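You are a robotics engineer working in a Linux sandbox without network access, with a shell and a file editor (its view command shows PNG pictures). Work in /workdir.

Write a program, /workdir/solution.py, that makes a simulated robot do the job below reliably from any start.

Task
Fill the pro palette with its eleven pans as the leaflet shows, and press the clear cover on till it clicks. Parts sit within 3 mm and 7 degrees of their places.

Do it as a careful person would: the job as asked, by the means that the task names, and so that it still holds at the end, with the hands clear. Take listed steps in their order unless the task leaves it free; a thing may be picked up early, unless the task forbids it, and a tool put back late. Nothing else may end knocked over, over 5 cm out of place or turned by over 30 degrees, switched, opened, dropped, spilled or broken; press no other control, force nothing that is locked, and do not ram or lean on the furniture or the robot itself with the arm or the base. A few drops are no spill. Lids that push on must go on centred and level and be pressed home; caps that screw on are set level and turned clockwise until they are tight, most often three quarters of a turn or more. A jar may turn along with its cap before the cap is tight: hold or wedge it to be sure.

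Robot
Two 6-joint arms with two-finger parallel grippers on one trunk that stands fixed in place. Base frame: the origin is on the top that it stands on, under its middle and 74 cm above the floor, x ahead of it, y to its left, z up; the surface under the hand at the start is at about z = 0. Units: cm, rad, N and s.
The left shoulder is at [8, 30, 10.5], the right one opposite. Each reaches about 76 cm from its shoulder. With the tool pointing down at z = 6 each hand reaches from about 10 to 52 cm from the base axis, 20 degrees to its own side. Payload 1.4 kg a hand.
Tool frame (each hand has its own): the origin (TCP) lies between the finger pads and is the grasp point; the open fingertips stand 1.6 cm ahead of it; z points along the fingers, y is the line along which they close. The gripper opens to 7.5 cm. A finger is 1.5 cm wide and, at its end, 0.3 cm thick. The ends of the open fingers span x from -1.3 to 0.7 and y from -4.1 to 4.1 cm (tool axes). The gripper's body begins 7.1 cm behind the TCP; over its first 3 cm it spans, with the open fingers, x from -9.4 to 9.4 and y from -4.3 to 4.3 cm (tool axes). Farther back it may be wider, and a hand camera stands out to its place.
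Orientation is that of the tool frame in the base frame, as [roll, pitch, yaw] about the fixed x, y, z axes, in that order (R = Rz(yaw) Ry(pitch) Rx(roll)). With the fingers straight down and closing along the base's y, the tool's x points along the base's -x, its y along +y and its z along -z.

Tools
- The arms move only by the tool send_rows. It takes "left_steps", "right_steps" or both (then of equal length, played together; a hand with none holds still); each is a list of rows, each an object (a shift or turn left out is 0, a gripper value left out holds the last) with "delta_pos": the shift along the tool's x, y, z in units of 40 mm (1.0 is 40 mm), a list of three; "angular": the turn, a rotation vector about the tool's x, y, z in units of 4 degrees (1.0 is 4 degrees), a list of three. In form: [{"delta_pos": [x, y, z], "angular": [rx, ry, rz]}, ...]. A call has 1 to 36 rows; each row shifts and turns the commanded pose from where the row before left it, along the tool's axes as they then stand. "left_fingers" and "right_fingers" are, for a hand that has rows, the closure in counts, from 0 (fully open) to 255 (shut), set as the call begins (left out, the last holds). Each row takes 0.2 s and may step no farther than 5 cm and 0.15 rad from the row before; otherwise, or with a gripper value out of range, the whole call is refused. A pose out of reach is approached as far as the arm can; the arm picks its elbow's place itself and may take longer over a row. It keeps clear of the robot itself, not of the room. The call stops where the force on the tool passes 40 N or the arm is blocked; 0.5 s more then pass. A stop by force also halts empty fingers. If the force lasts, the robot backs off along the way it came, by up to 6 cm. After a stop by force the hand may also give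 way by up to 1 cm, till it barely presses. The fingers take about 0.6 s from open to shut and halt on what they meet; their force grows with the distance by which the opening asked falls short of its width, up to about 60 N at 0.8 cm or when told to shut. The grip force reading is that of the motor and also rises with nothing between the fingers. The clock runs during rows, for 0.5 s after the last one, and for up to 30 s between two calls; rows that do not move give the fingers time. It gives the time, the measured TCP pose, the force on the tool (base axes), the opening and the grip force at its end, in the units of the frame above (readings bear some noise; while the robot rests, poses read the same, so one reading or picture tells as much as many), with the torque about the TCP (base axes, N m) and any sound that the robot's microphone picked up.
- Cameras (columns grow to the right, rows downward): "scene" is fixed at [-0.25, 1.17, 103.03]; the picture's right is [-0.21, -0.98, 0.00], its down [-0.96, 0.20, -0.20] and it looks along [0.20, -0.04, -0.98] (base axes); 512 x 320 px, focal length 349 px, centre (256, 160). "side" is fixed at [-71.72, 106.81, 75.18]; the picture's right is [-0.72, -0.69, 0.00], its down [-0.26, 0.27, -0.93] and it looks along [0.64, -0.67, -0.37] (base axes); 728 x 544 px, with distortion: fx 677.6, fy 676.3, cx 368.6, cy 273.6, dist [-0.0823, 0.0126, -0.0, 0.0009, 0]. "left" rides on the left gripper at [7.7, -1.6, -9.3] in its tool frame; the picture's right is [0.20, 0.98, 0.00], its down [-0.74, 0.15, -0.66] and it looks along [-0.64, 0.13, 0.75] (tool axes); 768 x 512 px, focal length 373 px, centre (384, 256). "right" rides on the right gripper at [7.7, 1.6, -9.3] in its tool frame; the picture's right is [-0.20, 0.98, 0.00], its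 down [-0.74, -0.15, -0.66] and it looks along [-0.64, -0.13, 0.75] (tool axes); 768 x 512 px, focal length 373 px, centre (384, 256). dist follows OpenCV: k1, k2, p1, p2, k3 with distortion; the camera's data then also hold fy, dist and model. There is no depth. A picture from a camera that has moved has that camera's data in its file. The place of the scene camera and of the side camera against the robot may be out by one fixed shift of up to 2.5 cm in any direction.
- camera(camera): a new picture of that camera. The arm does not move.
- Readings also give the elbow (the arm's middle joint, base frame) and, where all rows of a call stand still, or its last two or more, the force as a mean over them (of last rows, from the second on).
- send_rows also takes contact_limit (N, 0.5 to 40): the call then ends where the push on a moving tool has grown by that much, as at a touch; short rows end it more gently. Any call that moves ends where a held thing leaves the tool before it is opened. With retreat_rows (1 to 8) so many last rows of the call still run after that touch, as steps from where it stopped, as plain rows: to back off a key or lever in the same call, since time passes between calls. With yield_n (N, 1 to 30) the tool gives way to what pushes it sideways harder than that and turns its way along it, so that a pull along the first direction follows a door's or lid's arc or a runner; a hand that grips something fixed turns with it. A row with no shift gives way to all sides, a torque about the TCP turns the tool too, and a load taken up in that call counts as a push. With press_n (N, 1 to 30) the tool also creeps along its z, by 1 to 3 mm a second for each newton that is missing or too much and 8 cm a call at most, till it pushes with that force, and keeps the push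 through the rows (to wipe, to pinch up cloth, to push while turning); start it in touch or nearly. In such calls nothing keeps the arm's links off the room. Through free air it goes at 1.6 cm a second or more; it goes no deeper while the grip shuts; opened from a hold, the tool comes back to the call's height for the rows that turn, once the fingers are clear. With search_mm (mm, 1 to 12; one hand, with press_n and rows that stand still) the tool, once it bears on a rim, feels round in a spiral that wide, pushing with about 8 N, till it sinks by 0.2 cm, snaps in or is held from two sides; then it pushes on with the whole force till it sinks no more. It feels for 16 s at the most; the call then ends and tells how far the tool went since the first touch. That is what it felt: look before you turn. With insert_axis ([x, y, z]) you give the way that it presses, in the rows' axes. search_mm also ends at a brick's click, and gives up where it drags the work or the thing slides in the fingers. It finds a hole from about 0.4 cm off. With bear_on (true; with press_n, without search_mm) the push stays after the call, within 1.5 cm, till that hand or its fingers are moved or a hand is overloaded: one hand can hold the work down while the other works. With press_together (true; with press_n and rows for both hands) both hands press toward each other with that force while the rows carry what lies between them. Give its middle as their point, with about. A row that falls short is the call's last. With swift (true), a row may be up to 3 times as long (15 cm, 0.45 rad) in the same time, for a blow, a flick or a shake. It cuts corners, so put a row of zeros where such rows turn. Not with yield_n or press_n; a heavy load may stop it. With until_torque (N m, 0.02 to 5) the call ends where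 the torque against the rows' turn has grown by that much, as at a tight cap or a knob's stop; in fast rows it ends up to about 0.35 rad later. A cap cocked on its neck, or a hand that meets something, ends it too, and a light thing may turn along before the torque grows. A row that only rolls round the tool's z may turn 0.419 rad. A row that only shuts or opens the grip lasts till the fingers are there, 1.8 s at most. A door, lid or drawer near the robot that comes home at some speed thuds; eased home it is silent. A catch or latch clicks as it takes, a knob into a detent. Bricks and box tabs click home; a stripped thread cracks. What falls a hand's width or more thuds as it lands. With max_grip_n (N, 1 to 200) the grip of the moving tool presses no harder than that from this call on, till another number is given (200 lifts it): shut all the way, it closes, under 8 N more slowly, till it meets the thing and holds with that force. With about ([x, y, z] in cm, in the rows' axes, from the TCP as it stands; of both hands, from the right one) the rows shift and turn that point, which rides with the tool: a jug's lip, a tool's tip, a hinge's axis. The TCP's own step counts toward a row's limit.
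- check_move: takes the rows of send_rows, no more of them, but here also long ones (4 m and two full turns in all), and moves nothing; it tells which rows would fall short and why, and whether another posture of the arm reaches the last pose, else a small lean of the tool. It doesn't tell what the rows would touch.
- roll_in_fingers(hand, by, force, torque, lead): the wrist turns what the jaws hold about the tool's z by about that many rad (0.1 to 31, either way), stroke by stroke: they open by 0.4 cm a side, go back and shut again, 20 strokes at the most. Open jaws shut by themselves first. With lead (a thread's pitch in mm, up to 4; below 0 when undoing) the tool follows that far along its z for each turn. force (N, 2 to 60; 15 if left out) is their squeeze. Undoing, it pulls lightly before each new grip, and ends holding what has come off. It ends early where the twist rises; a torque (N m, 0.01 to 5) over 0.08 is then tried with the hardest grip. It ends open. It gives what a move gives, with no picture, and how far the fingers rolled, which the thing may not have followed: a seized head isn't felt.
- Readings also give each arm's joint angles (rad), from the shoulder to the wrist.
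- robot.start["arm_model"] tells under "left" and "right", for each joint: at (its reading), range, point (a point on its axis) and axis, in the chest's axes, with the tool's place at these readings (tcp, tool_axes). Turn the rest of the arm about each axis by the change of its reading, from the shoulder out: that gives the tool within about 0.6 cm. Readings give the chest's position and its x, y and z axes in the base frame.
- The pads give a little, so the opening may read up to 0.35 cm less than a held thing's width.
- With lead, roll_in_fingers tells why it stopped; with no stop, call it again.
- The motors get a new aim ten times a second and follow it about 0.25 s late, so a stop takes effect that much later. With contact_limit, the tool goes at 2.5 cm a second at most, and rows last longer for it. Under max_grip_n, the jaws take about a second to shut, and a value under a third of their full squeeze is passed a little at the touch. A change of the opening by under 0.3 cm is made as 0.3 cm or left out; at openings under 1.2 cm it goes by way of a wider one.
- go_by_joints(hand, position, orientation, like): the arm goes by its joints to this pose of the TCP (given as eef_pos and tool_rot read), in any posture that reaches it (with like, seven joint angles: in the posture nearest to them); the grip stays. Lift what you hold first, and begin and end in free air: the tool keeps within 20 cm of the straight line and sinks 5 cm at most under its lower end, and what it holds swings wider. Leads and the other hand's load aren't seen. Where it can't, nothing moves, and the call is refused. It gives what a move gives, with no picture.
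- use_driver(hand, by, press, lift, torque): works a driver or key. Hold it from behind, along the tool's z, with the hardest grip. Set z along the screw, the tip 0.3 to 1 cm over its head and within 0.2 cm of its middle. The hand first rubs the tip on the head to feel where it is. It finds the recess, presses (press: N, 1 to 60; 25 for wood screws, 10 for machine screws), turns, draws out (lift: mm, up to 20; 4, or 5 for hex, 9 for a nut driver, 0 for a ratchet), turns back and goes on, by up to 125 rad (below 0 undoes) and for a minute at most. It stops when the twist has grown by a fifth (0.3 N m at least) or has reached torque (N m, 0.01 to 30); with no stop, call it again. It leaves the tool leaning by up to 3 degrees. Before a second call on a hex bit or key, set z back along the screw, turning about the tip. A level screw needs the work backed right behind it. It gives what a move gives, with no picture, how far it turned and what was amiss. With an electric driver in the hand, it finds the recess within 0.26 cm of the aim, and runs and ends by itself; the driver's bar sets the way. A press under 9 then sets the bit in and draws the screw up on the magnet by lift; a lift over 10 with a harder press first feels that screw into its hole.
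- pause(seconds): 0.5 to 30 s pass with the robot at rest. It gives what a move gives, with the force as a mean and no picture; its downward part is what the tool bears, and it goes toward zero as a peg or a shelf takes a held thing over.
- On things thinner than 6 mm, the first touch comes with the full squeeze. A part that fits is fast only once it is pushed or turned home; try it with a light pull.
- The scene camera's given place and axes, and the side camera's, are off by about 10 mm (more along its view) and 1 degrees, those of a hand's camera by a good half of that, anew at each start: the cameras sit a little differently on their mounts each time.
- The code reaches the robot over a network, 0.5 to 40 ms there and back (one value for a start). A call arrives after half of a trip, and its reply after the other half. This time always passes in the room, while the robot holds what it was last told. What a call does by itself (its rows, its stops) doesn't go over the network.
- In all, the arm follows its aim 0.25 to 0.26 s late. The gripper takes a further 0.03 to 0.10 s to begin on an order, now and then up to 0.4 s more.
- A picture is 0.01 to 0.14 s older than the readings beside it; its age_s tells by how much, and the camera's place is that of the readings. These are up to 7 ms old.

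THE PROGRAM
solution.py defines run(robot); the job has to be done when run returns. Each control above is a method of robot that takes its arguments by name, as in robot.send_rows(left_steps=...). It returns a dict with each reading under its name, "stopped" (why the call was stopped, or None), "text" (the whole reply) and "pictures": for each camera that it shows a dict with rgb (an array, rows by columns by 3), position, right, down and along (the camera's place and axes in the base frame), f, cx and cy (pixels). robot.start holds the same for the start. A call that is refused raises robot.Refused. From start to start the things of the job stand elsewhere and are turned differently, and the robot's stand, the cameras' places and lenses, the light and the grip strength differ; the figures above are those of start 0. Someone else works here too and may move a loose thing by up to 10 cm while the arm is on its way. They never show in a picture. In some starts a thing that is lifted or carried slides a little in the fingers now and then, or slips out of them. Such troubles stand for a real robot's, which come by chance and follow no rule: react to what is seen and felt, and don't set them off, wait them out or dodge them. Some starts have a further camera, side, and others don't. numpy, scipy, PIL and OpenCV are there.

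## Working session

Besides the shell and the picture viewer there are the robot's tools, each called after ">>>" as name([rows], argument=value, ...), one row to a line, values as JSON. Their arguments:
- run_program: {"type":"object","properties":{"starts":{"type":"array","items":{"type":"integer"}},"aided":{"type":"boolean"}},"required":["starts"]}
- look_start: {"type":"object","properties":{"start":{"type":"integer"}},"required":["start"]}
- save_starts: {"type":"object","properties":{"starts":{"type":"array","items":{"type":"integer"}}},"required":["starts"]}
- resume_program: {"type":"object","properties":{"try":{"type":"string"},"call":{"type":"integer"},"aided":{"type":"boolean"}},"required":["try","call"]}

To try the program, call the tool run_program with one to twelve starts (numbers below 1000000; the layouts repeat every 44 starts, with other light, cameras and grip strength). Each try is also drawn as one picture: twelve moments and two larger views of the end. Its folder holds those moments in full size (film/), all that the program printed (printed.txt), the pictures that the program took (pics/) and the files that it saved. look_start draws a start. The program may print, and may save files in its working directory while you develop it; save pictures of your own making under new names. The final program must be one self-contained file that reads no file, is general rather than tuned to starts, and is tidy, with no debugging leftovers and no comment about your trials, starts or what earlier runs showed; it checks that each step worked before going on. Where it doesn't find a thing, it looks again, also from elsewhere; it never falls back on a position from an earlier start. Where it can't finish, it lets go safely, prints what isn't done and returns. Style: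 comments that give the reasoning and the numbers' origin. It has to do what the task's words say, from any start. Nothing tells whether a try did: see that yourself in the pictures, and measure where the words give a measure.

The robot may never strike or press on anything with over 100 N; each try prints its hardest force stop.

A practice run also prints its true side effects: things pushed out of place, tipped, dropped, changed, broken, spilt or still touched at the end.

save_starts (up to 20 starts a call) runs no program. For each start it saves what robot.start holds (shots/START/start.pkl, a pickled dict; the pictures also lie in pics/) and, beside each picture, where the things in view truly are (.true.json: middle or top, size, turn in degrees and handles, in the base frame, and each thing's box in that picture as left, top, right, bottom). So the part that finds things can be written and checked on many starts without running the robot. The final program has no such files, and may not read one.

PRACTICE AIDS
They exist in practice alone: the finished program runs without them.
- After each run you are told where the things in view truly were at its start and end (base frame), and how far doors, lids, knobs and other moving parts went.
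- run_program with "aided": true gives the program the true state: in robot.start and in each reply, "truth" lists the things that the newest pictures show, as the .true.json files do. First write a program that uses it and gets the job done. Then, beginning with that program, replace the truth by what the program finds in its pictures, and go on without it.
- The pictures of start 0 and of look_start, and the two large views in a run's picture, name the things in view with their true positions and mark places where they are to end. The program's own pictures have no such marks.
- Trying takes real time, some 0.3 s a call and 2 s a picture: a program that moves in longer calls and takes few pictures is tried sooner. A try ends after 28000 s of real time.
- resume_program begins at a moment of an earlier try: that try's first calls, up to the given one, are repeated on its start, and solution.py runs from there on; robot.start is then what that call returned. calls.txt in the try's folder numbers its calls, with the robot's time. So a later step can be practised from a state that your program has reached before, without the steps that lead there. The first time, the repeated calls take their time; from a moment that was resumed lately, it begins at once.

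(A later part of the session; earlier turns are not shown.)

View /workdir/dev/m0.png

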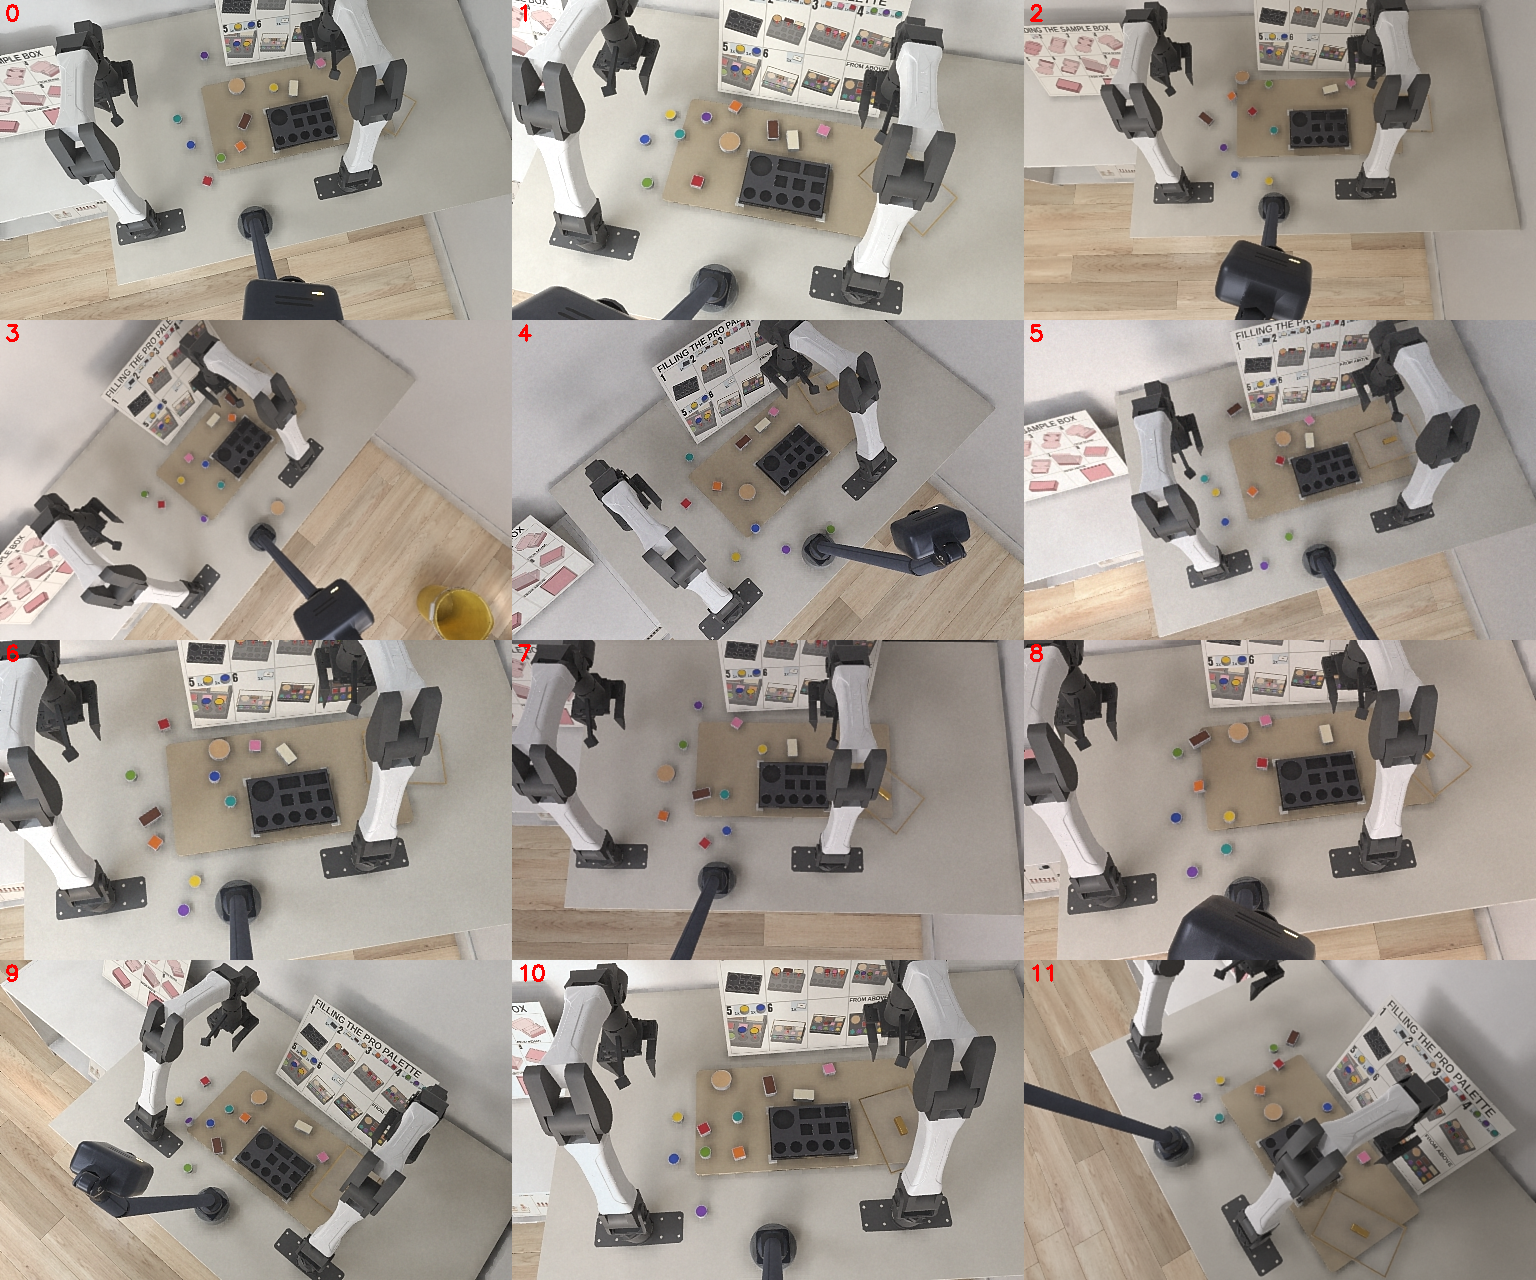

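View /workdir/dev/m2.png

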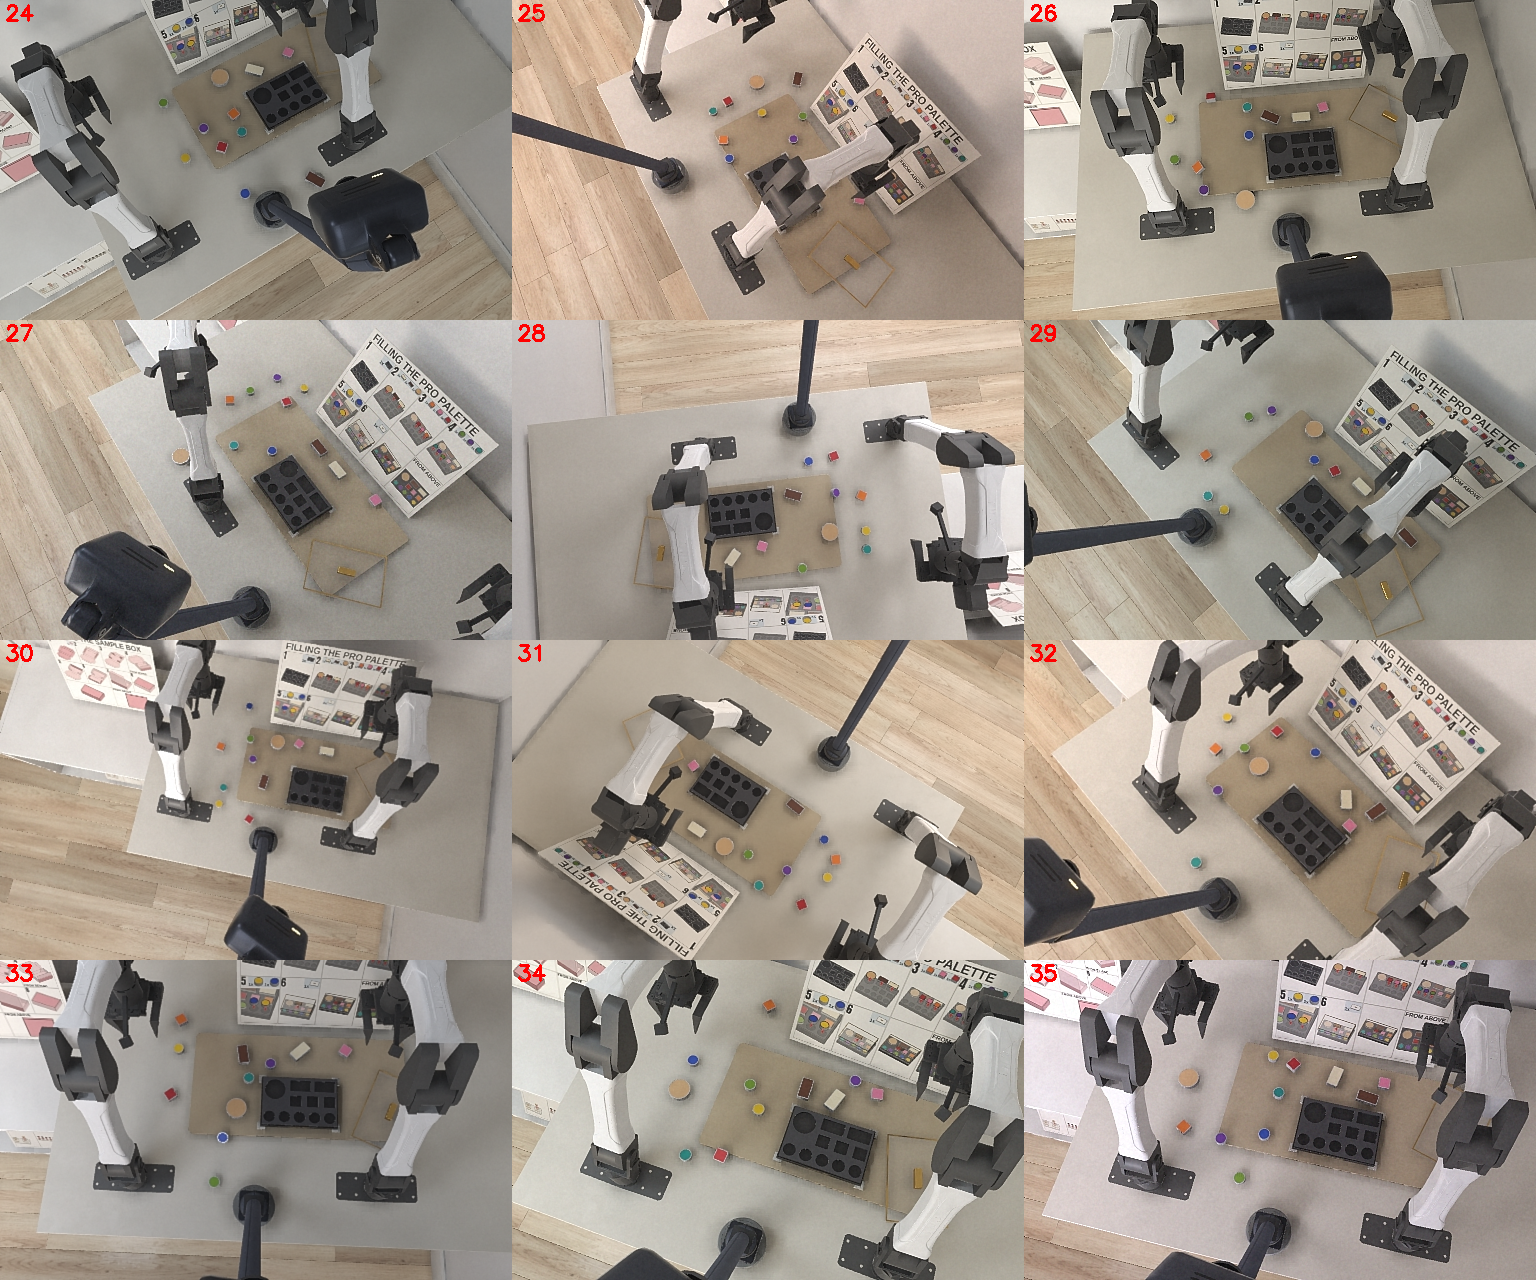

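```bash
cd /workdir; cat > dev/common.py <<'E'
import json,pickle,numpy as np
def load(s): return pickle.load(open(f'/workdir/shots/{s}/start.pkl','rb'))
def truth(s):
    T={}
    for c in ['scene','right','left','side']:
        try:
            for t in json.load(open(f'/workdir/shots/{s}/pics/000_{c}.true.json'))['things']: T[t['name']]=t
        except FileNotFoundError: pass
    return T
E
cd dev; python3 - <<'E'
from common import *
import matplotlib
E
python3 - <<'E'
import sys; sys.path.insert(0,'/workdir/dev')
from common import *
for s in range(44):
    T=truth(s)
    print(s,' '.join(f"{n.split()[0][:4]}({t['centre'][0]:.0f},{t['centre'][1]:.0f},{t['centre'][2]:.1f}{'' if t['tilt']==0 else ' t%d'%t['tilt']})" for n,t in sorted(T.items()) if 'pan' in n or 'cover' in n))
print(truth(27))
E
```

```text
0 blue(27,14,0.7) cont(31,-4,1.5) face(43,-4,1.5) gree(21,6,1.5) high(38,-21,1.5) oran(24,-1,1.5) pale(28,-45,2.5) pink(45,-31,1.5) purp(56,4,0.7) red(16,11,0.7) teal(37,16,0.7) yell(40,-15,1.5)
1 blue(32,26,0.7) cont(40,-5,1.5) face(35,5,1.5) gree(21,22,0.7) high(38,-10,1.5) oran(45,6,1.5) pale(31,-39,2.5 t4) pink(42,-17,1.5) purp(40,12,1.5) red(23,10,1.5) teal(34,17,1.5) yell(40,21,0.7)
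2 blue(12,13,0.7) cont(32,23,0.7) face(46,11,1.3 t14) gree(43,1,1.5) high(41,-20,1.5) oran(39,14,1.1 t14) pale(31,-44,2.5 t4) pink(43,-28,1.5) purp(21,17,0.7) red(33,7,1.5) teal(26,-0,1.5) yell(9,2,0.7)
3 blue(33,-7,1.5) cont(41,-32,1.5) face(2,-12,0.7) gree(43,16,0.7) high(41,-22,1.5) oran(36,-27,1.5) pale(35,-44,2.5) pink(39,-5,1.5) purp(20,8,1.2 t26) red(36,14,0.7) teal(23,-5,1.5) yell(36,3,1.5)
4 blue(18,9,1.5) cont(41,-8,1.5) face(28,3,1.5) gree(2,-8,0.7) high(41,-17,1.5) oran(36,8,1.5) pale(35,-43,2.5) pink(42,-23,1.5) purp(7,6,0.7) red(39,19,0.7) teal(50,8,0.7) yell(16,19,0.7)
5 blue(19,25,0.7) cont(56,13,0.7) face(41,-0,1.5) gree(9,7,0.7) high(38,-9,1.5) oran(26,14,1.5) pale(30,-33,2.5) pink(44,-11,1.5) purp(3,16,0.7) red(34,3,1.5) teal(35,28,0.7) yell(29,25,0.7)
6 blue(30,2,1.5) cont(23,18,0.7) face(37,-0,1.5) gree(34,21,0.7) high(33,-16,1.5) oran(16,17,0.7) pale(28,-44,2.5 t4) pink(37,-9,1.5) purp(0,12,0.7) red(46,12,0.7) teal(23,-1,1.5) yell(6,9,0.7)
7 blue(14,-2,0.7) cont(24,6,1.5) face(30,16,0.7) gree(38,12,0.7) high(38,-20,1.5) oran(17,16,0.7) pale(24,-45,2.5) pink(45,-4,1.5) purp(50,8,0.7) red(10,4,0.7) teal(24,-1,1.5) yell(37,-12,1.5)
8 blue(22,15,0.7) cont(42,7,1.5) face(42,-2,1.5) gree(39,13,0.7) high(39,-25,1.5) oran(29,8,1.2 t24) pale(30,-48,2.5) pink(45,-10,1.5) purp(8,12,0.7) red(33,-7,1.5) teal(12,4,0.7) yell(20,2,1.5)
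9 blue(19,18,1.5) cont(15,11,1.5) face(35,12,1.5) gree(4,13,0.7) high(36,-5,1.5) oran(27,11,1.5) pale(30,-26,2.5) pink(32,-16,1.5) purp(15,23,1.3 t33) red(29,29,0.7) teal(26,16,1.5) yell(18,31,0.7)
10 blue(22,22,0.7) cont(39,-1,1.5) face(42,11,1.5) gree(23,15,1.5) high(36,-10,1.5) oran(22,7,1.5) pale(26,-32,2.5) pink(43,-17,1.5) purp(9,16,0.7) red(29,15,1.5) teal(31,7,1.5) yell(32,22,0.7)
11 blue(42,-12,1.5) cont(47,13,0.7) face(28,-5,1.5) gree(40,13,0.7) high(39,-22,1.5) oran(28,3,1.5) pale(29,-44,2.5) pink(41,-29,1.5) purp(12,11,0.7) red(38,7,1.5) teal(14,2,0.7) yell(20,12,0.7)
12 blue(20,9,1.1 t20) cont(10,-1,0.7) face(43,-5,1.5) gree(29,16,0.7) high(41,-22,1.5) oran(46,6,1.2 t20) pale(24,-45,2.4 t4) pink(44,-41,1.5) purp(38,13,0.7) red(8,8,0.7) teal(44,-32,1.5) yell(34,3,1.5)
13 blue(26,0,1.5) cont(41,-13,1.5) face(36,2,1.5) gree(32,14,0.7) high(40,-22,1.5) oran(52,8,0.7) pale(32,-40,2.5) pink(45,-34,1.5) purp(23,10,0.7) red(17,9,1.1 t21) teal(38,12,0.7) yell(28,-7,1.5)
14 blue(44,3,1.5) cont(24,21,0.7) face(47,17,0.7) gree(44,-14,1.5) high(39,-17,1.5) oran(50,9,0.7) pale(28,-39,2.5) pink(44,-6,1.5) purp(31,1,1.5) red(39,-6,1.5) teal(15,6,0.7) yell(8,6,0.7)
15 blue(11,0,0.7) cont(42,-10,1.5) face(42,-3,1.5) gree(22,-2,1.5) high(41,-22,1.5) oran(37,14,0.7) pale(26,-43,2.5) pink(39,-34,1.5) purp(29,8,1.3 t36) red(49,9,0.7) teal(31,-5,1.5) yell(16,-3,1.1 t21)
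16 blue(35,3,1.5) cont(26,13,1.5) face(41,6,1.5) gree(10,10,0.7) high(40,-12,1.5) oran(47,17,1.1 t19) pale(34,-35,2.5) pink(37,-17,1.5) purp(17,21,0.7) red(40,16,1.5) teal(40,22,0.7) yell(30,25,0.7)
17 blue(21,4,1.5) cont(41,-14,1.5) face(38,14,0.7) gree(44,-32,1.5) high(39,-24,1.5) oran(10,11,0.7) pale(36,-46,2.5) pink(24,-42,1.5) purp(13,-4,0.7) red(40,0,1.5) teal(38,-6,1.5) yell(24,12,0.7)
18 blue(23,2,1.5) cont(55,8,0.7) face(41,-4,1.5) gree(29,3,1.5) high(37,-22,1.5) oran(38,16,0.7) pale(33,-48,2.5) pink(17,-29,1.2 t19) purp(11,2,0.7) red(31,16,0.7) teal(16,0,1.1 t21) yell(34,5,1.5)
19 blue(52,19,0.7) cont(43,-22,1.5) face(42,10,1.5) gree(40,-5,1.5) high(41,-12,1.5) oran(11,5,0.7) pale(24,-33,2.5) pink(36,-19,1.5) purp(32,27,0.7) red(39,3,1.5) teal(32,9,1.5) yell(18,24,0.7)
20 blue(14,15,0.7) cont(32,-2,1.5) face(42,2,1.5) gree(20,-4,1.5) high(37,-22,1.5) oran(52,3,0.7) pale(26,-45,2.5) pink(44,-36,1.5) purp(27,12,0.7) red(34,8,1.3 t23) teal(36,19,0.7) yell(43,-17,1.5)
21 blue(20,16,0.7) cont(13,10,0.7) face(37,18,0.7) gree(28,14,0.7) high(38,-24,1.5) oran(21,-3,1.5) pale(34,-44,2.5) pink(27,-2,1.5) purp(14,-1,0.7) red(42,-7,1.5) teal(44,-20,1.5) yell(41,-1,1.5)
22 blue(10,12,0.7) cont(28,5,1.5) face(39,-2,1.5) gree(30,14,1.5) high(39,-14,1.5) oran(42,25,0.7) pale(26,-39,2.3 t5) pink(38,9,1.5) purp(24,21,0.7) red(38,18,1.2 t23) teal(16,10,1.1 t22) yell(28,24,0.7)
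23 blue(28,17,0.7) cont(41,-13,1.5) face(42,12,0.7) gree(36,4,1.5) high(38,-23,1.5) oran(57,5,0.7) pale(30,-46,2.5) pink(41,-29,1.5) purp(18,15,0.7) red(18,6,1.5) teal(36,-3,1.5) yell(30,-6,1.5)
24 blue(8,4,0.7) cont(2,-14,0.7) face(41,-7,1.5) gree(43,11,0.7) high(38,-17,1.5) oran(29,-5,1.5) pale(34,-41,2.5) pink(38,-28,1.5) purp(30,5,1.5) red(22,3,1.5) teal(23,-4,1.5) yell(25,13,0.7)
25 blue(18,-4,1.5) cont(51,10,0.7) face(38,16,0.7) gree(45,-3,1.5) high(41,-24,1.5) oran(19,3,1.5) pale(32,-47,2.5) pink(44,-34,1.5) purp(38,-8,1.5) red(27,14,0.7) teal(21,14,0.7) yell(34,5,1.5)
26 blue(28,9,1.5) cont(33,2,1.5) face(10,11,1.1 t10) gree(24,30,0.7) high(32,-7,1.5) oran(21,23,1.2 t20) pale(30,-32,2.5) pink(35,-13,1.5) purp(14,22,1.5) red(42,19,1.1 t22) teal(37,8,1.5) yell(36,31,0.7)
27 blue(29,34,1.5) cont(41,27,1.5) face(6,47,0.7) gree(36,56,0.7) high(41,18,1.5) oran(28,56,0.7) pale(25,-6,2.5) pink(44,5,1.5) purp(46,55,0.7) red(43,45,1.5) teal(21,41,1.5) yell(51,47,0.7)
28 blue(13,2,0.7) cont(23,-5,1.5) face(35,5,1.5) gree(45,-4,1.5) high(39,-25,1.5) oran(25,16,0.7) pale(35,-45,2.5) pink(37,-16,1.5) purp(24,8,1.2 t28) red(12,9,0.7) teal(42,16,0.7) yell(36,16,0.7)
29 blue(37,-7,1.5) cont(40,-40,1.5) face(43,-0,1.5) gree(32,16,0.7) high(41,-22,1.5) oran(15,15,0.7) pale(26,-45,2.5) pink(39,-32,1.5) purp(38,13,0.7) red(39,-13,1.5) teal(8,5,0.7) yell(9,-1,0.7)
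30 blue(48,14,0.7) cont(21,4,1.5) face(36,2,1.5) gree(36,12,1.5) high(36,-17,1.5) oran(31,22,0.7) pale(28,-39,2.5) pink(37,-6,1.5) purp(28,9,1.5) red(7,6,0.7) teal(16,18,0.7) yell(10,18,0.7)
31 blue(23,11,0.7) cont(20,-1,1.5) face(41,-12,1.5) gree(39,-5,1.5) high(41,-22,1.5) oran(26,17,0.7) pale(26,-49,2.5 t4) pink(26,-34,1.5) purp(37,7,1.5) red(43,16,0.7) teal(45,2,1.5) yell(32,18,0.7)
32 blue(44,12,1.5) cont(44,-10,1.5) face(30,20,1.5) gree(31,26,1.5) high(40,-3,1.5) oran(25,32,0.7) pale(35,-27,2.5) pink(36,-8,1.5) purp(18,22,1.5) red(41,24,1.5) teal(2,11,0.7) yell(34,37,0.7)
33 blue(17,8,1.2 t29) cont(39,4,1.5) face(24,6,1.5) gree(6,10,0.7) high(41,-10,1.5) oran(49,22,0.7) pale(25,-33,2.5) pink(41,-22,1.5) purp(37,-3,1.5) red(28,23,0.7) teal(33,3,1.5) yell(41,22,0.7)
34 blue(37,26,0.7) cont(38,-2,1.5) face(28,26,0.7) gree(35,11,1.5) high(38,-9,1.5) oran(58,14,0.7) pale(25,-31,2.5) pink(43,-18,1.5) purp(44,-12,1.5) red(16,11,1.1 t21) teal(14,19,0.7) yell(30,7,1.5)
35 blue(22,6,1.5) cont(37,-16,1.5) face(32,29,0.7) gree(10,10,0.7) high(40,-7,1.5) oran(19,26,0.7) pale(33,-37,2.5) pink(41,-19,1.5) purp(18,16,1.5) red(42,4,1.5) teal(33,6,1.5) yell(43,9,1.5)
36 blue(36,16,0.7) cont(39,-13,1.5) face(16,7,1.2 t12) gree(10,-4,0.7) high(37,-21,1.5) oran(44,13,0.7) pale(27,-39,2.5) pink(44,-40,1.5) purp(31,18,0.7) red(48,7,0.7) teal(24,-3,1.5) yell(33,-7,1.5)
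37 blue(32,-4,1.5) cont(44,15,0.7) face(17,18,0.7) gree(43,-7,1.5) high(36,-22,1.5) oran(39,6,1.5) pale(34,-48,2.5) pink(38,-28,1.5) purp(17,7,1.3 t30) red(23,3,1.5) teal(28,15,0.7) yell(1,-10,0.7)
38 blue(3,9,0.7) cont(28,24,0.7) face(36,6,1.5) gree(48,18,0.7) high(36,-15,1.5) oran(21,4,1.5) pale(31,-33,2.5) pink(39,0,1.5) purp(29,15,1.5) red(23,16,1.5) teal(19,8,1.5) yell(20,25,0.7)
39 blue(44,35,0.7) cont(42,18,1.5) face(33,22,1.5) gree(17,16,1.2 t27) high(39,-1,1.5) oran(22,22,1.5) pale(32,-30,2.4 t4) pink(41,-15,1.5) purp(30,32,0.7) red(31,13,1.5) teal(40,26,1.5) yell(25,18,1.5)
40 blue(22,16,1.5) cont(41,2,1.5) face(41,28,0.7) gree(22,29,0.7) high(38,-8,1.5) oran(10,15,0.7) pale(23,-31,2.3 t4) pink(38,-28,1.5) purp(1,18,0.7) red(25,9,1.5) teal(38,-18,1.5) yell(28,23,1.2 t27)
41 blue(41,15,1.5) cont(40,-3,1.5) face(35,5,1.5) gree(34,12,1.5) high(42,-10,1.5) oran(29,22,0.7) pale(30,-40,2.4 t4) pink(19,-25,1.5) purp(37,24,0.7) red(8,10,0.7) teal(56,14,0.7) yell(54,22,0.7)
42 blue(15,2,0.7) cont(38,-7,1.5) face(26,18,0.7) gree(45,17,0.7) high(40,-18,1.5) oran(28,9,1.5) pale(25,-37,2.5) pink(41,-24,1.5) purp(45,-15,1.5) red(21,8,1.5) teal(44,-6,1.5) yell(47,10,1.2 t23)
43 blue(15,0,0.7) cont(37,-5,1.5) face(44,13,0.7) gree(28,4,1.5) high(41,-22,1.5) oran(23,-6,1.5) pale(25,-46,2.5) pink(41,-29,1.5) purp(8,7,0.7) red(30,-3,1.5) teal(9,-0,0.7) yell(26,14,0.7)
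{'face powder pan': {'name': 'face powder pan', 'centre': [6.1, 46.9, 0.7], 'size': [5.2, 5.2, 1.4], 'yaw': -101.0, 'tilt': 0, 'foot_top_z': [0.0, 1.4], 'box': [347, 413, 397, 450]}, 'contour pan': {'name': 'contour pan', 'centre': [41.4, 27.0, 1.5], 'size': [5.2, 2.8, 1.4], 'yaw': -90.0, 'tilt': 0, 'foot_top_z': [0.8, 2.2], 'box': [308, 287, 344, 307]}, 'highlighter pan': {'name': 'highlighter pan', 'centre': [41.4, 18.3, 1.5], 'size': [5.2, 2.8, 1.4], 'yaw': -90.0, 'tilt': 0, 'foot_top_z': [0.8, 2.2], 'box': [352, 277, 386, 294]}, 'red lip pan': {'name': 'red lip pan', 'centre': [42.6, 45.3, 1.5], 'size': [2.8, 2.8, 1.4], 'yaw': 167.0, 'tilt': 0, 'foot_top_z': [0.8, 2.2], 'box': [208, 313, 232, 331]}, 'pink lip pan': {'name': 'pink lip pan', 'centre': [44.5, 5.2, 1.5], 'size': [2.8, 2.8, 1.4], 'yaw': -2.0, 'tilt': 0, 'foot_top_z': [0.8, 2.2], 'box': [403, 260, 424, 273]}, 'orange lip pan': {'name': 'orange lip pan', 'centre': [28.5, 56.0, 0.7], 'size': [2.8, 2.8, 1.4], 'yaw': 147.0, 'tilt': 0, 'foot_top_z': [0.0, 1.4], 'box': [183, 372, 209, 393]}, 'teal shadow pan': {'name': 'teal shadow pan', 'centre': [20.8, 41.1, 1.5], 'size': [2.8, 2.8, 1.4], 'yaw': 131.0, 'tilt': 0, 'foot_top_z': [0.8, 2.2], 'box': [321, 353, 344, 373]}, 'purple shadow pan': {'name': 'purple shadow pan', 'centre': [45.8, 55.0, 0.7], 'size': [2.8, 2.8, 1.4], 'yaw': -43.0, 'tilt': 0, 'foot_top_z': [0.0, 1.4], 'box': [137, 329, 158, 346]}, 'green shadow pan': {'name': 'green shadow pan', 'centre': [35.8, 55.5, 0.7], 'size': [2.8, 2.8, 1.4], 'yaw': -136.0, 'tilt': 0, 'foot_top_z': [0.0, 1.4], 'box': [163, 352, 186, 371]}, 'blue shadow pan': {'name': 'blue shadow pan', 'centre': [29.2, 33.5, 1.5], 'size': [2.8, 2.8, 1.4], 'yaw': -89.0, 'tilt': 0, 'foot_top_z': [0.8, 2.2], 'box': [330, 320, 351, 337]},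 'yellow shadow pan': {'name': 'yellow shadow pan', 'centre': [50.7, 47.0, 0.7], 'size': [2.8, 2.8, 1.4], 'yaw': 92.0, 'tilt': 0, 'foot_top_z': [0.0, 1.4]}, 'palette cover': {'name': 'palette cover', 'centre': [25.0, -6.0, 2.5], 'size': [19.6, 13.2, 3.4], 'yaw': -47.0, 'tilt': 0, 'foot_top_z': [0.8, 4.2], 'box': [497, 255, 588, 303]}}Traceback (most recent call last):
  File "<stdin>", line 2, in <module>
ModuleNotFoundError: No module named 'matplotlib'
```

```bash
cd /workdir; cat > solution.py <<'E'
import numpy as np, pickle
from scipy.spatial.transform import Rotation as Rot
def pose(r,h):
    return np.array(r[h+'_eef_pos']), Rot.from_euler('xyz',r[h+'_tool_rot']).as_matrix()
def down(yaw=0,pitch=0):
    return Rot.from_euler('z',yaw,degrees=True).as_matrix()@Rot.from_euler('y',-pitch,degrees=True).as_matrix()@np.diag([-1.,1,-1])
def rows(p0,R0,p1,R1,step=3.0,ang=0.12):
    rv=Rot.from_matrix(R0.T@R1).as_rotvec()
    n=int(max(1,np.ceil(np.linalg.norm(p1-p0)/step),np.ceil(np.linalg.norm(rv)/ang)))
    out=[];R=R0
    for i in range(n):
        out.append({'delta_pos':list(R.T@(p1-p0)/n/4),'angular':list(np.degrees(rv)/n/4)})
        R=R@Rot.from_rotvec(rv/n).as_matrix()
    return out
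def run(robot):
    r=robot.start
    log=[]
    def go(h,p,R,**k):
        nonlocal r
        p0,R0=pose(r,h)
        r=robot.send_rows(**{h+'_steps':rows(p0,R0,np.array(p,float),R)},**k)
        p1,R1=pose(r,h)
        print(h,p,'err',(p1-p).round(2),np.degrees(Rot.from_matrix(R1@R.T).as_rotvec()).round(2),r['stopped'],list(r.get('pictures',{})),r['clock'])
        log.append(r)
    def cam(c):
        q=robot.camera(camera=c); log.append(q); return q
    go('right',[34,-23,25],down(0,25))
    print(r['text'])
    q=cam('right'); print(q['text'],list(q))
    go('right',[38,-15,28],down(0,55)); cam('right')
    go('right',[38,-30,28],down(0,55)); cam('right')
    go('right',[40,-15,21],down(0,60)); cam('right')
    go('right',[40,-30,21],down(0,60)); cam('right')
    go('right',[28,-20,18],down(0,0)); cam('right')
    go('right',[28,-20,10],down(0,0)); cam('right')
    go('right',[30,-43,18],down(0,0)); cam('right')
    go('right',[28,-45,10],down(0,0)); cam('right')
    go('right',[28,-45,10],down(0,0),right_fingers=255); cam('right')
    for i in range(3):
        r=robot.send_rows(right_steps=[{}]*2); print(r['right_eef_pos'],r['right_tool_rot'],r['right_finger_gap'],r['right_ft_force'])
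    for i in range(6):
        r=robot.send_rows(right_steps=[{'delta_pos':[0.05,0,0]}]); print(r['right_eef_pos'],r['right_tool_rot'],r['right_ft_force'])
    for i in range(6):
        r=robot.send_rows(right_steps=[{'delta_pos':[-0.05,0,0]}]); print(r['right_eef_pos'],r['right_tool_rot'],r['right_ft_force'])
    for i in range(6):
        r=robot.send_rows(right_steps=[{'delta_pos':[0,0.05,0]}]); print(r['right_eef_pos'],r['right_tool_rot'],r['right_ft_force'])
    for i in range(6):
        r=robot.send_rows(right_steps=[{'delta_pos':[0,-0.05,0]}]); print(r['right_eef_pos'],r['right_tool_rot'],r['right_ft_force'])
    print(robot.check_move(right_steps=[{'delta_pos':[0,10,0]}])['text'])
    pickle.dump(log,open('log.pkl','wb'))
E
```

```text
(no output)
```

>>> run_program(starts=[0], aided=true)

```text
start 0: the program ran to its end; ended at 37 s after 48 calls; force stops 0; side effects: none; picture: runs/004_start0/film.png
truly, at the start (base frame, cm): face powder pan middle [42.9, -3.7, 1.5], turned 77.0 degrees; contour pan middle [30.9, -3.7, 1.5], turned 144.0 degrees; highlighter pan middle [38.2, -20.9, 1.5], turned -17.0 degrees; red lip pan middle [15.5, 11.1, 0.7], turned -119.0 degrees; pink lip pan middle [44.6, -31.3, 1.5], turned -70.0 degrees; orange lip pan middle [23.5, -0.8, 1.5], turned -67.0 degrees; teal shadow pan middle [36.6, 16.5, 0.7], turned 113.0 degrees; purple shadow pan middle [55.7, 4.2, 0.7], turned -41.0 degrees; green shadow pan middle [21.3, 5.7, 1.5], turned 70.0 degrees; blue shadow pan middle [27.4, 13.9, 0.7], turned 90.0 degrees; yellow shadow pan middle [39.7, -14.9, 1.5], turned 11.0 degrees; palette cover middle [27.7, -45.2, 2.5], turned -136.0 degrees; beige work board middle [31.6, -20.5, 0.7], turned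 -90.0 degrees; pro palette middle [26.6, -20.5, 1.8], turned -90.0 degrees; palette leaflet middle [59.2, -23.4, 13.3], turned -93.0 degrees; guide ring middle [34.6, 22.8, -32.2], turned -90.0 degrees
truly, at the end (base frame, cm): face powder pan middle [42.9, -3.7, 1.5], turned 77.0 degrees; contour pan middle [30.9, -3.7, 1.5], turned 144.0 degrees; highlighter pan middle [38.2, -20.9, 1.5], turned -17.0 degrees; red lip pan middle [15.5, 11.1, 0.7], turned -119.0 degrees; pink lip pan middle [44.6, -31.3, 1.5], turned -70.0 degrees; orange lip pan middle [23.5, -0.8, 1.5], turned -67.0 degrees; teal shadow pan middle [36.6, 16.5, 0.7], turned 113.0 degrees; purple shadow pan middle [55.7, 4.2, 0.7], turned -41.0 degrees; green shadow pan middle [21.3, 5.7, 1.5], turned 70.0 degrees; blue shadow pan middle [27.4, 13.9, 0.7], turned 90.0 degrees; yellow shadow pan middle [39.7, -14.9, 1.5], turned 11.0 degrees; palette cover middle [27.7, -45.2, 2.5], turned -136.0 degrees; pro palette middle [26.6, -20.5, 1.8], turned -90.0 degrees; beige work board middle [31.6, -20.5, 0.7], turned -90.0 degrees; palette leaflet middle [59.2, -23.4, 13.3], turned -93.0 degrees; guide ring middle [34.6, 22.8, -32.2], turned -90.0 degrees
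, 0.0, 1.0]]
taken ['stopped', 'text', 'taken', 'truth', 'pictures']
right [38, -15, 28] err [-0.17  0.03 -0.08] [-1.26  1.7   0.11] None [] 3.3
right [38, -30, 28] err [-0.1  -0.52  0.46] [ 0.65 -1.81 -3.72] None [] 5.1
right [40, -15, 21] err [-0.79  0.58  0.22] [-0.37  0.28  3.76] None [] 6.9
right [40, -30, 21] err [-0.09 -0.35 -0.45] [ 0.72 -0.25 -3.63] None [] 8.6
right [28, -20, 18] err [ 0.19 -0.45 -0.29] [-0.72 -2.54  2.71] None [] 11.0
right [28, -20, 10] err [-0.95 -0.17  0.87] [-0.32  1.89  0.21] None [] 12.1
right [30, -43, 18] err [-0.1   0.3  -0.97] [ 0.02 -0.8  -2.33] None [] 14.5
right [28, -45, 10] err [-0.27  0.16  0.04] [1.28 1.67 0.99] None [] 15.8
right [28, -45, 10] err [ 0.29 -0.16 -0.13] [-0.09 -0.52  1.06] None [] 17.0
[28.28, -45.16, 9.87] [-3.14, 0.007, -3.123] 0.0 [4.7, -2.9, 1.6]
[28.28, -45.16, 9.86] [-3.14, 0.007, -3.123] 0.0 [3.9, -3.0, 1.4]
[28.27, -45.15, 9.86] [-3.14, 0.007, -3.123] 0.0 [3.8, -2.6, 2.0]
[28.18, -45.12, 9.87] [-3.14, 0.009, -3.124] [4.2, -2.3, 2.1]
[27.99, -45.06, 9.91] [-3.14, 0.009, -3.126] [5.2, -2.4, 1.6]
[27.9, -44.98, 9.94] [-3.14, 0.009, -3.126] [5.5, -2.7, 2.0]
[27.69, -44.98, 9.86] [-3.14, 0.007, -3.129] [5.8, -1.6, 2.0]
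[27.5, -44.97, 9.86] [-3.14, 0.007, -3.131] [4.6, -1.4, 2.1]
[27.26, -44.95, 9.84] [-3.14, 0.007, -3.134] [5.8, -1.5, 2.1]
[27.27, -44.95, 9.85] [-3.14, 0.007, -3.134] [1.7, -0.8, 1.3]
[27.3, -44.92, 9.85] [-3.14, 0.007, -3.133] [0.7, -0.4, -1.5]
[27.36, -44.88, 9.86] [-3.14, 0.007, -3.133] [-1.7, -0.6, -0.8]
[27.39, -44.86, 9.86] [-3.14, 0.007, -3.131] [-3.6, 1.7, -1.6]
[27.57, -44.86, 9.97] [-3.138, 0.012, -3.128] [-5.4, 1.3, -1.8]
[27.68, -44.89, 10.07] [-3.136, 0.014, -3.128] [-5.7, 1.8, -2.0]
[27.82, -44.74, 10.08] [-3.135, 0.016, -3.126] [-3.4, 0.7, -1.7]
[27.85, -44.69, 10.08] [-3.135, 0.016, -3.126] [-3.6, 0.4, -1.0]
[27.96, -44.53, 10.09] [-3.135, 0.016, -3.126] [-2.5, 0.0, -0.9]
[28.04, -44.39, 10.09] [-3.135, 0.017, -3.126] [-2.0, 0.2, -1.1]
[28.13, -44.23, 10.08] [-3.135, 0.017, -3.126] [-0.3, -1.7, 0.5]
[28.2, -44.04, 10.11] [-3.135, 0.017, -3.126] [3.2, -1.6, 0.5]
[28.19, -44.05, 10.11] [-3.135, 0.017, -3.128] [-0.1, -0.8, 0.3]
[28.16, -44.13, 10.1] [-3.135, 0.017, -3.129] [-0.8, 0.3, -0.1]
[28.13, -44.18, 10.1] [-3.135, 0.017, -3.131] [-1.3, 1.9, -0.3]
[28.1, -44.28, 10.09] [-3.135, 0.017, -3.134] [-3.0, 1.7, -1.5]
[28.01, -44.41, 10.08] [-3.134, 0.017, -3.136] [-3.4, 3.7, -0.7]
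[27.97, -44.54, 10.09] [-3.134, 0.017, -3.136] [-3.2, 3.1, -1.4]
every row is in reach
```

```bash
cd /workdir; ls -R runs | head -80; head -60 runs/004_start0/printed.txt; cat runs/004_start0/calls.txt | cut -c1-200 | head -20
```

```text
runs:
004_start0

runs/004_start0:
calls.txt
film
film.png
log.pkl
pics
printed.txt
solution.py

runs/004_start0/film:
00_0s.png
01_5s.png
02_5s.png
03_11s.png
04_17s.png
05_17s.png
06_23s.png
07_23s.png
08_28s.png
09_33s.png
10_33s.png
11_37s.png

runs/004_start0/pics:
000_left.json
000_left.png
000_right.json
000_right.png
000_scene.json
000_scene.png
000_side.json
000_side.png
002_right.json
002_right.png
004_right.json
004_right.png
007_right.json
007_right.png
009_right.json
009_right.png
011_right.json
011_right.png
014_right.json
014_right.png
016_right.json
016_right.png
018_right.json
018_right.png
020_right.json
020_right.png
023_right.json
023_right.png
right [34, -23, 25] err [-0.09  0.02 -0.64] [0.33 1.   1.45] None [] 1.8
clock: 1.8
left_eef_pos: [39.79, 29.45, 11.47]
left_tool_rot: [-3.131, -0.012, -3.134]
left_ft_force: [0.6, -0.3, 0.3]
left_torque: [0.0, -0.03, 0.01]
left_finger_gap: 7.5
left_grip_force: 0.3
left_joint angles: [0.009, 0.44, 0.0, 1.328, 1.384, 1.56, 0.016]
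left_elbow: [19.3, 29.9, 34.4]
right_eef_pos: [33.91, -22.98, 24.36]
right_tool_rot: [3.135, 0.419, -3.119]
right_ft_force: [-0.6, -1.2, -2.4]
right_torque: [0.05, -0.07, 0.09]
right_finger_gap: 7.5
right_grip_force: 0.1
right_joint angles: [0.265, -0.056, 0.0, 1.403, 1.384, 1.663, 0.223]
right_elbow: [6.49, -29.89, 36.9]
right joints allow a turn about the tool's z of: [1.92, -2.443]
chest position: [-0.01, -0.0, 10.48]
chest axes: [[1.0, 0.0, 0.0], [0.0, 1.0, 0.0], [0.0, 0.0, 1.0]]
taken ['stopped', 'text', 'taken', 'truth', 'pictures']
right [38, -15, 28] err [-0.17  0.03 -0.08] [-1.26  1.7   0.11] None [] 3.3
right [38, -30, 28] err [-0.1  -0.52  0.46] [ 0.65 -1.81 -3.72] None [] 5.1
right [40, -15, 21] err [-0.79  0.58  0.22] [-0.37  0.28  3.76] None [] 6.9
right [40, -30, 21] err [-0.09 -0.35 -0.45] [ 0.72 -0.25 -3.63] None [] 8.6
right [28, -20, 18] err [ 0.19 -0.45 -0.29] [-0.72 -2.54  2.71] None [] 11.0
right [28, -20, 10] err [-0.95 -0.17  0.87] [-0.32  1.89  0.21] None [] 12.1
right [30, -43, 18] err [-0.1   0.3  -0.97] [ 0.02 -0.8  -2.33] None [] 14.5
right [28, -45, 10] err [-0.27  0.16  0.04] [1.28 1.67 0.99] None [] 15.8
right [28, -45, 10] err [ 0.29 -0.16 -0.13] [-0.09 -0.52  1.06] None [] 17.0
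[28.28, -45.16, 9.87] [-3.14, 0.007, -3.123] 0.0 [4.7, -2.9, 1.6]
[28.28, -45.16, 9.86] [-3.14, 0.007, -3.123] 0.0 [3.9, -3.0, 1.4]
[28.27, -45.15, 9.86] [-3.14, 0.007, -3.123] 0.0 [3.8, -2.6, 2.0]
[28.18, -45.12, 9.87] [-3.14, 0.009, -3.124] [4.2, -2.3, 2.1]
[27.99, -45.06, 9.91] [-3.14, 0.009, -3.126] [5.2, -2.4, 1.6]
[27.9, -44.98, 9.94] [-3.14, 0.009, -3.126] [5.5, -2.7, 2.0]
[27.69, -44.98, 9.86] [-3.14, 0.007, -3.129] [5.8, -1.6, 2.0]
[27.5, -44.97, 9.86] [-3.14, 0.007, -3.131] [4.6, -1.4, 2.1]
[27.26, -44.95, 9.84] [-3.14, 0.007, -3.134] [5.8, -1.5, 2.1]
[27.27, -44.95, 9.85] [-3.14, 0.007, -3.134] [1.7, -0.8, 1.3]
[27.3, -44.92, 9.85] [-3.14, 0.007, -3.133] [0.7, -0.4, -1.5]
[27.36, -44.88, 9.86] [-3.14, 0.007, -3.133] [-1.7, -0.6, -0.8]
[27.39, -44.86, 9.86] [-3.14, 0.007, -3.131] [-3.6, 1.7, -1.6]
[27.57, -44.86, 9.97] [-3.138, 0.012, -3.128] [-5.4, 1.3, -1.8]
[27.68, -44.89, 10.07] [-3.136, 0.014, -3.128] [-5.7, 1.8, -2.0]
[27.82, -44.74, 10.08] [-3.135, 0.016, -3.126] [-3.4, 0.7, -1.7]
[27.85, -44.69, 10.08] [-3.135, 0.016, -3.126] [-3.6, 0.4, -1.0]
[27.96, -44.53, 10.09] [-3.135, 0.016, -3.126] [-2.5, 0.0, -0.9]
[28.04, -44.39, 10.09] [-3.135, 0.017, -3.126] [-2.0, 0.2, -1.1]
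[28.13, -44.23, 10.08] [-3.135, 0.017, -3.126] [-0.3, -1.7, 0.5]
[28.2, -44.04, 10.11] [-3.135, 0.017, -3.126] [3.2, -1.6, 0.5]
[28.19, -44.05, 10.11] [-3.135, 0.017, -3.128] [-0.1, -0.8, 0.3]
[28.16, -44.13, 10.1] [-3.135, 0.017, -3.129] [-0.8, 0.3, -0.1]
[28.13, -44.18, 10.1] [-3.135, 0.017, -3.131] [-1.3, 1.9, -0.3]
[28.1, -44.28, 10.09] [-3.135, 0.017, -3.134] [-3.0, 1.7, -1.5]
[28.01, -44.41, 10.08] [-3.134, 0.017, -3.136] [-3.4, 3.7, -0.7]
[27.97, -44.54, 10.09] [-3.134, 0.017, -3.136] [-3.2, 3.1, -1.4]
every row is in reach
1 1.8 s send_rows
2 1.8 s camera
3 3.3 s send_rows
4 3.4 s camera
5 5.1 s send_rows
6 5.1 s camera
7 6.9 s send_rows
8 6.9 s camera
9 8.6 s send_rows
10 8.6 s camera
11 11.0 s send_rows
12 11.0 s camera
13 12.1 s send_rows
14 12.2 s camera
15 14.5 s send_rows
16 14.5 s camera
17 15.8 s send_rows
18 15.8 s camera
19 17.0 s send_rows
20 17.1 s camera
```

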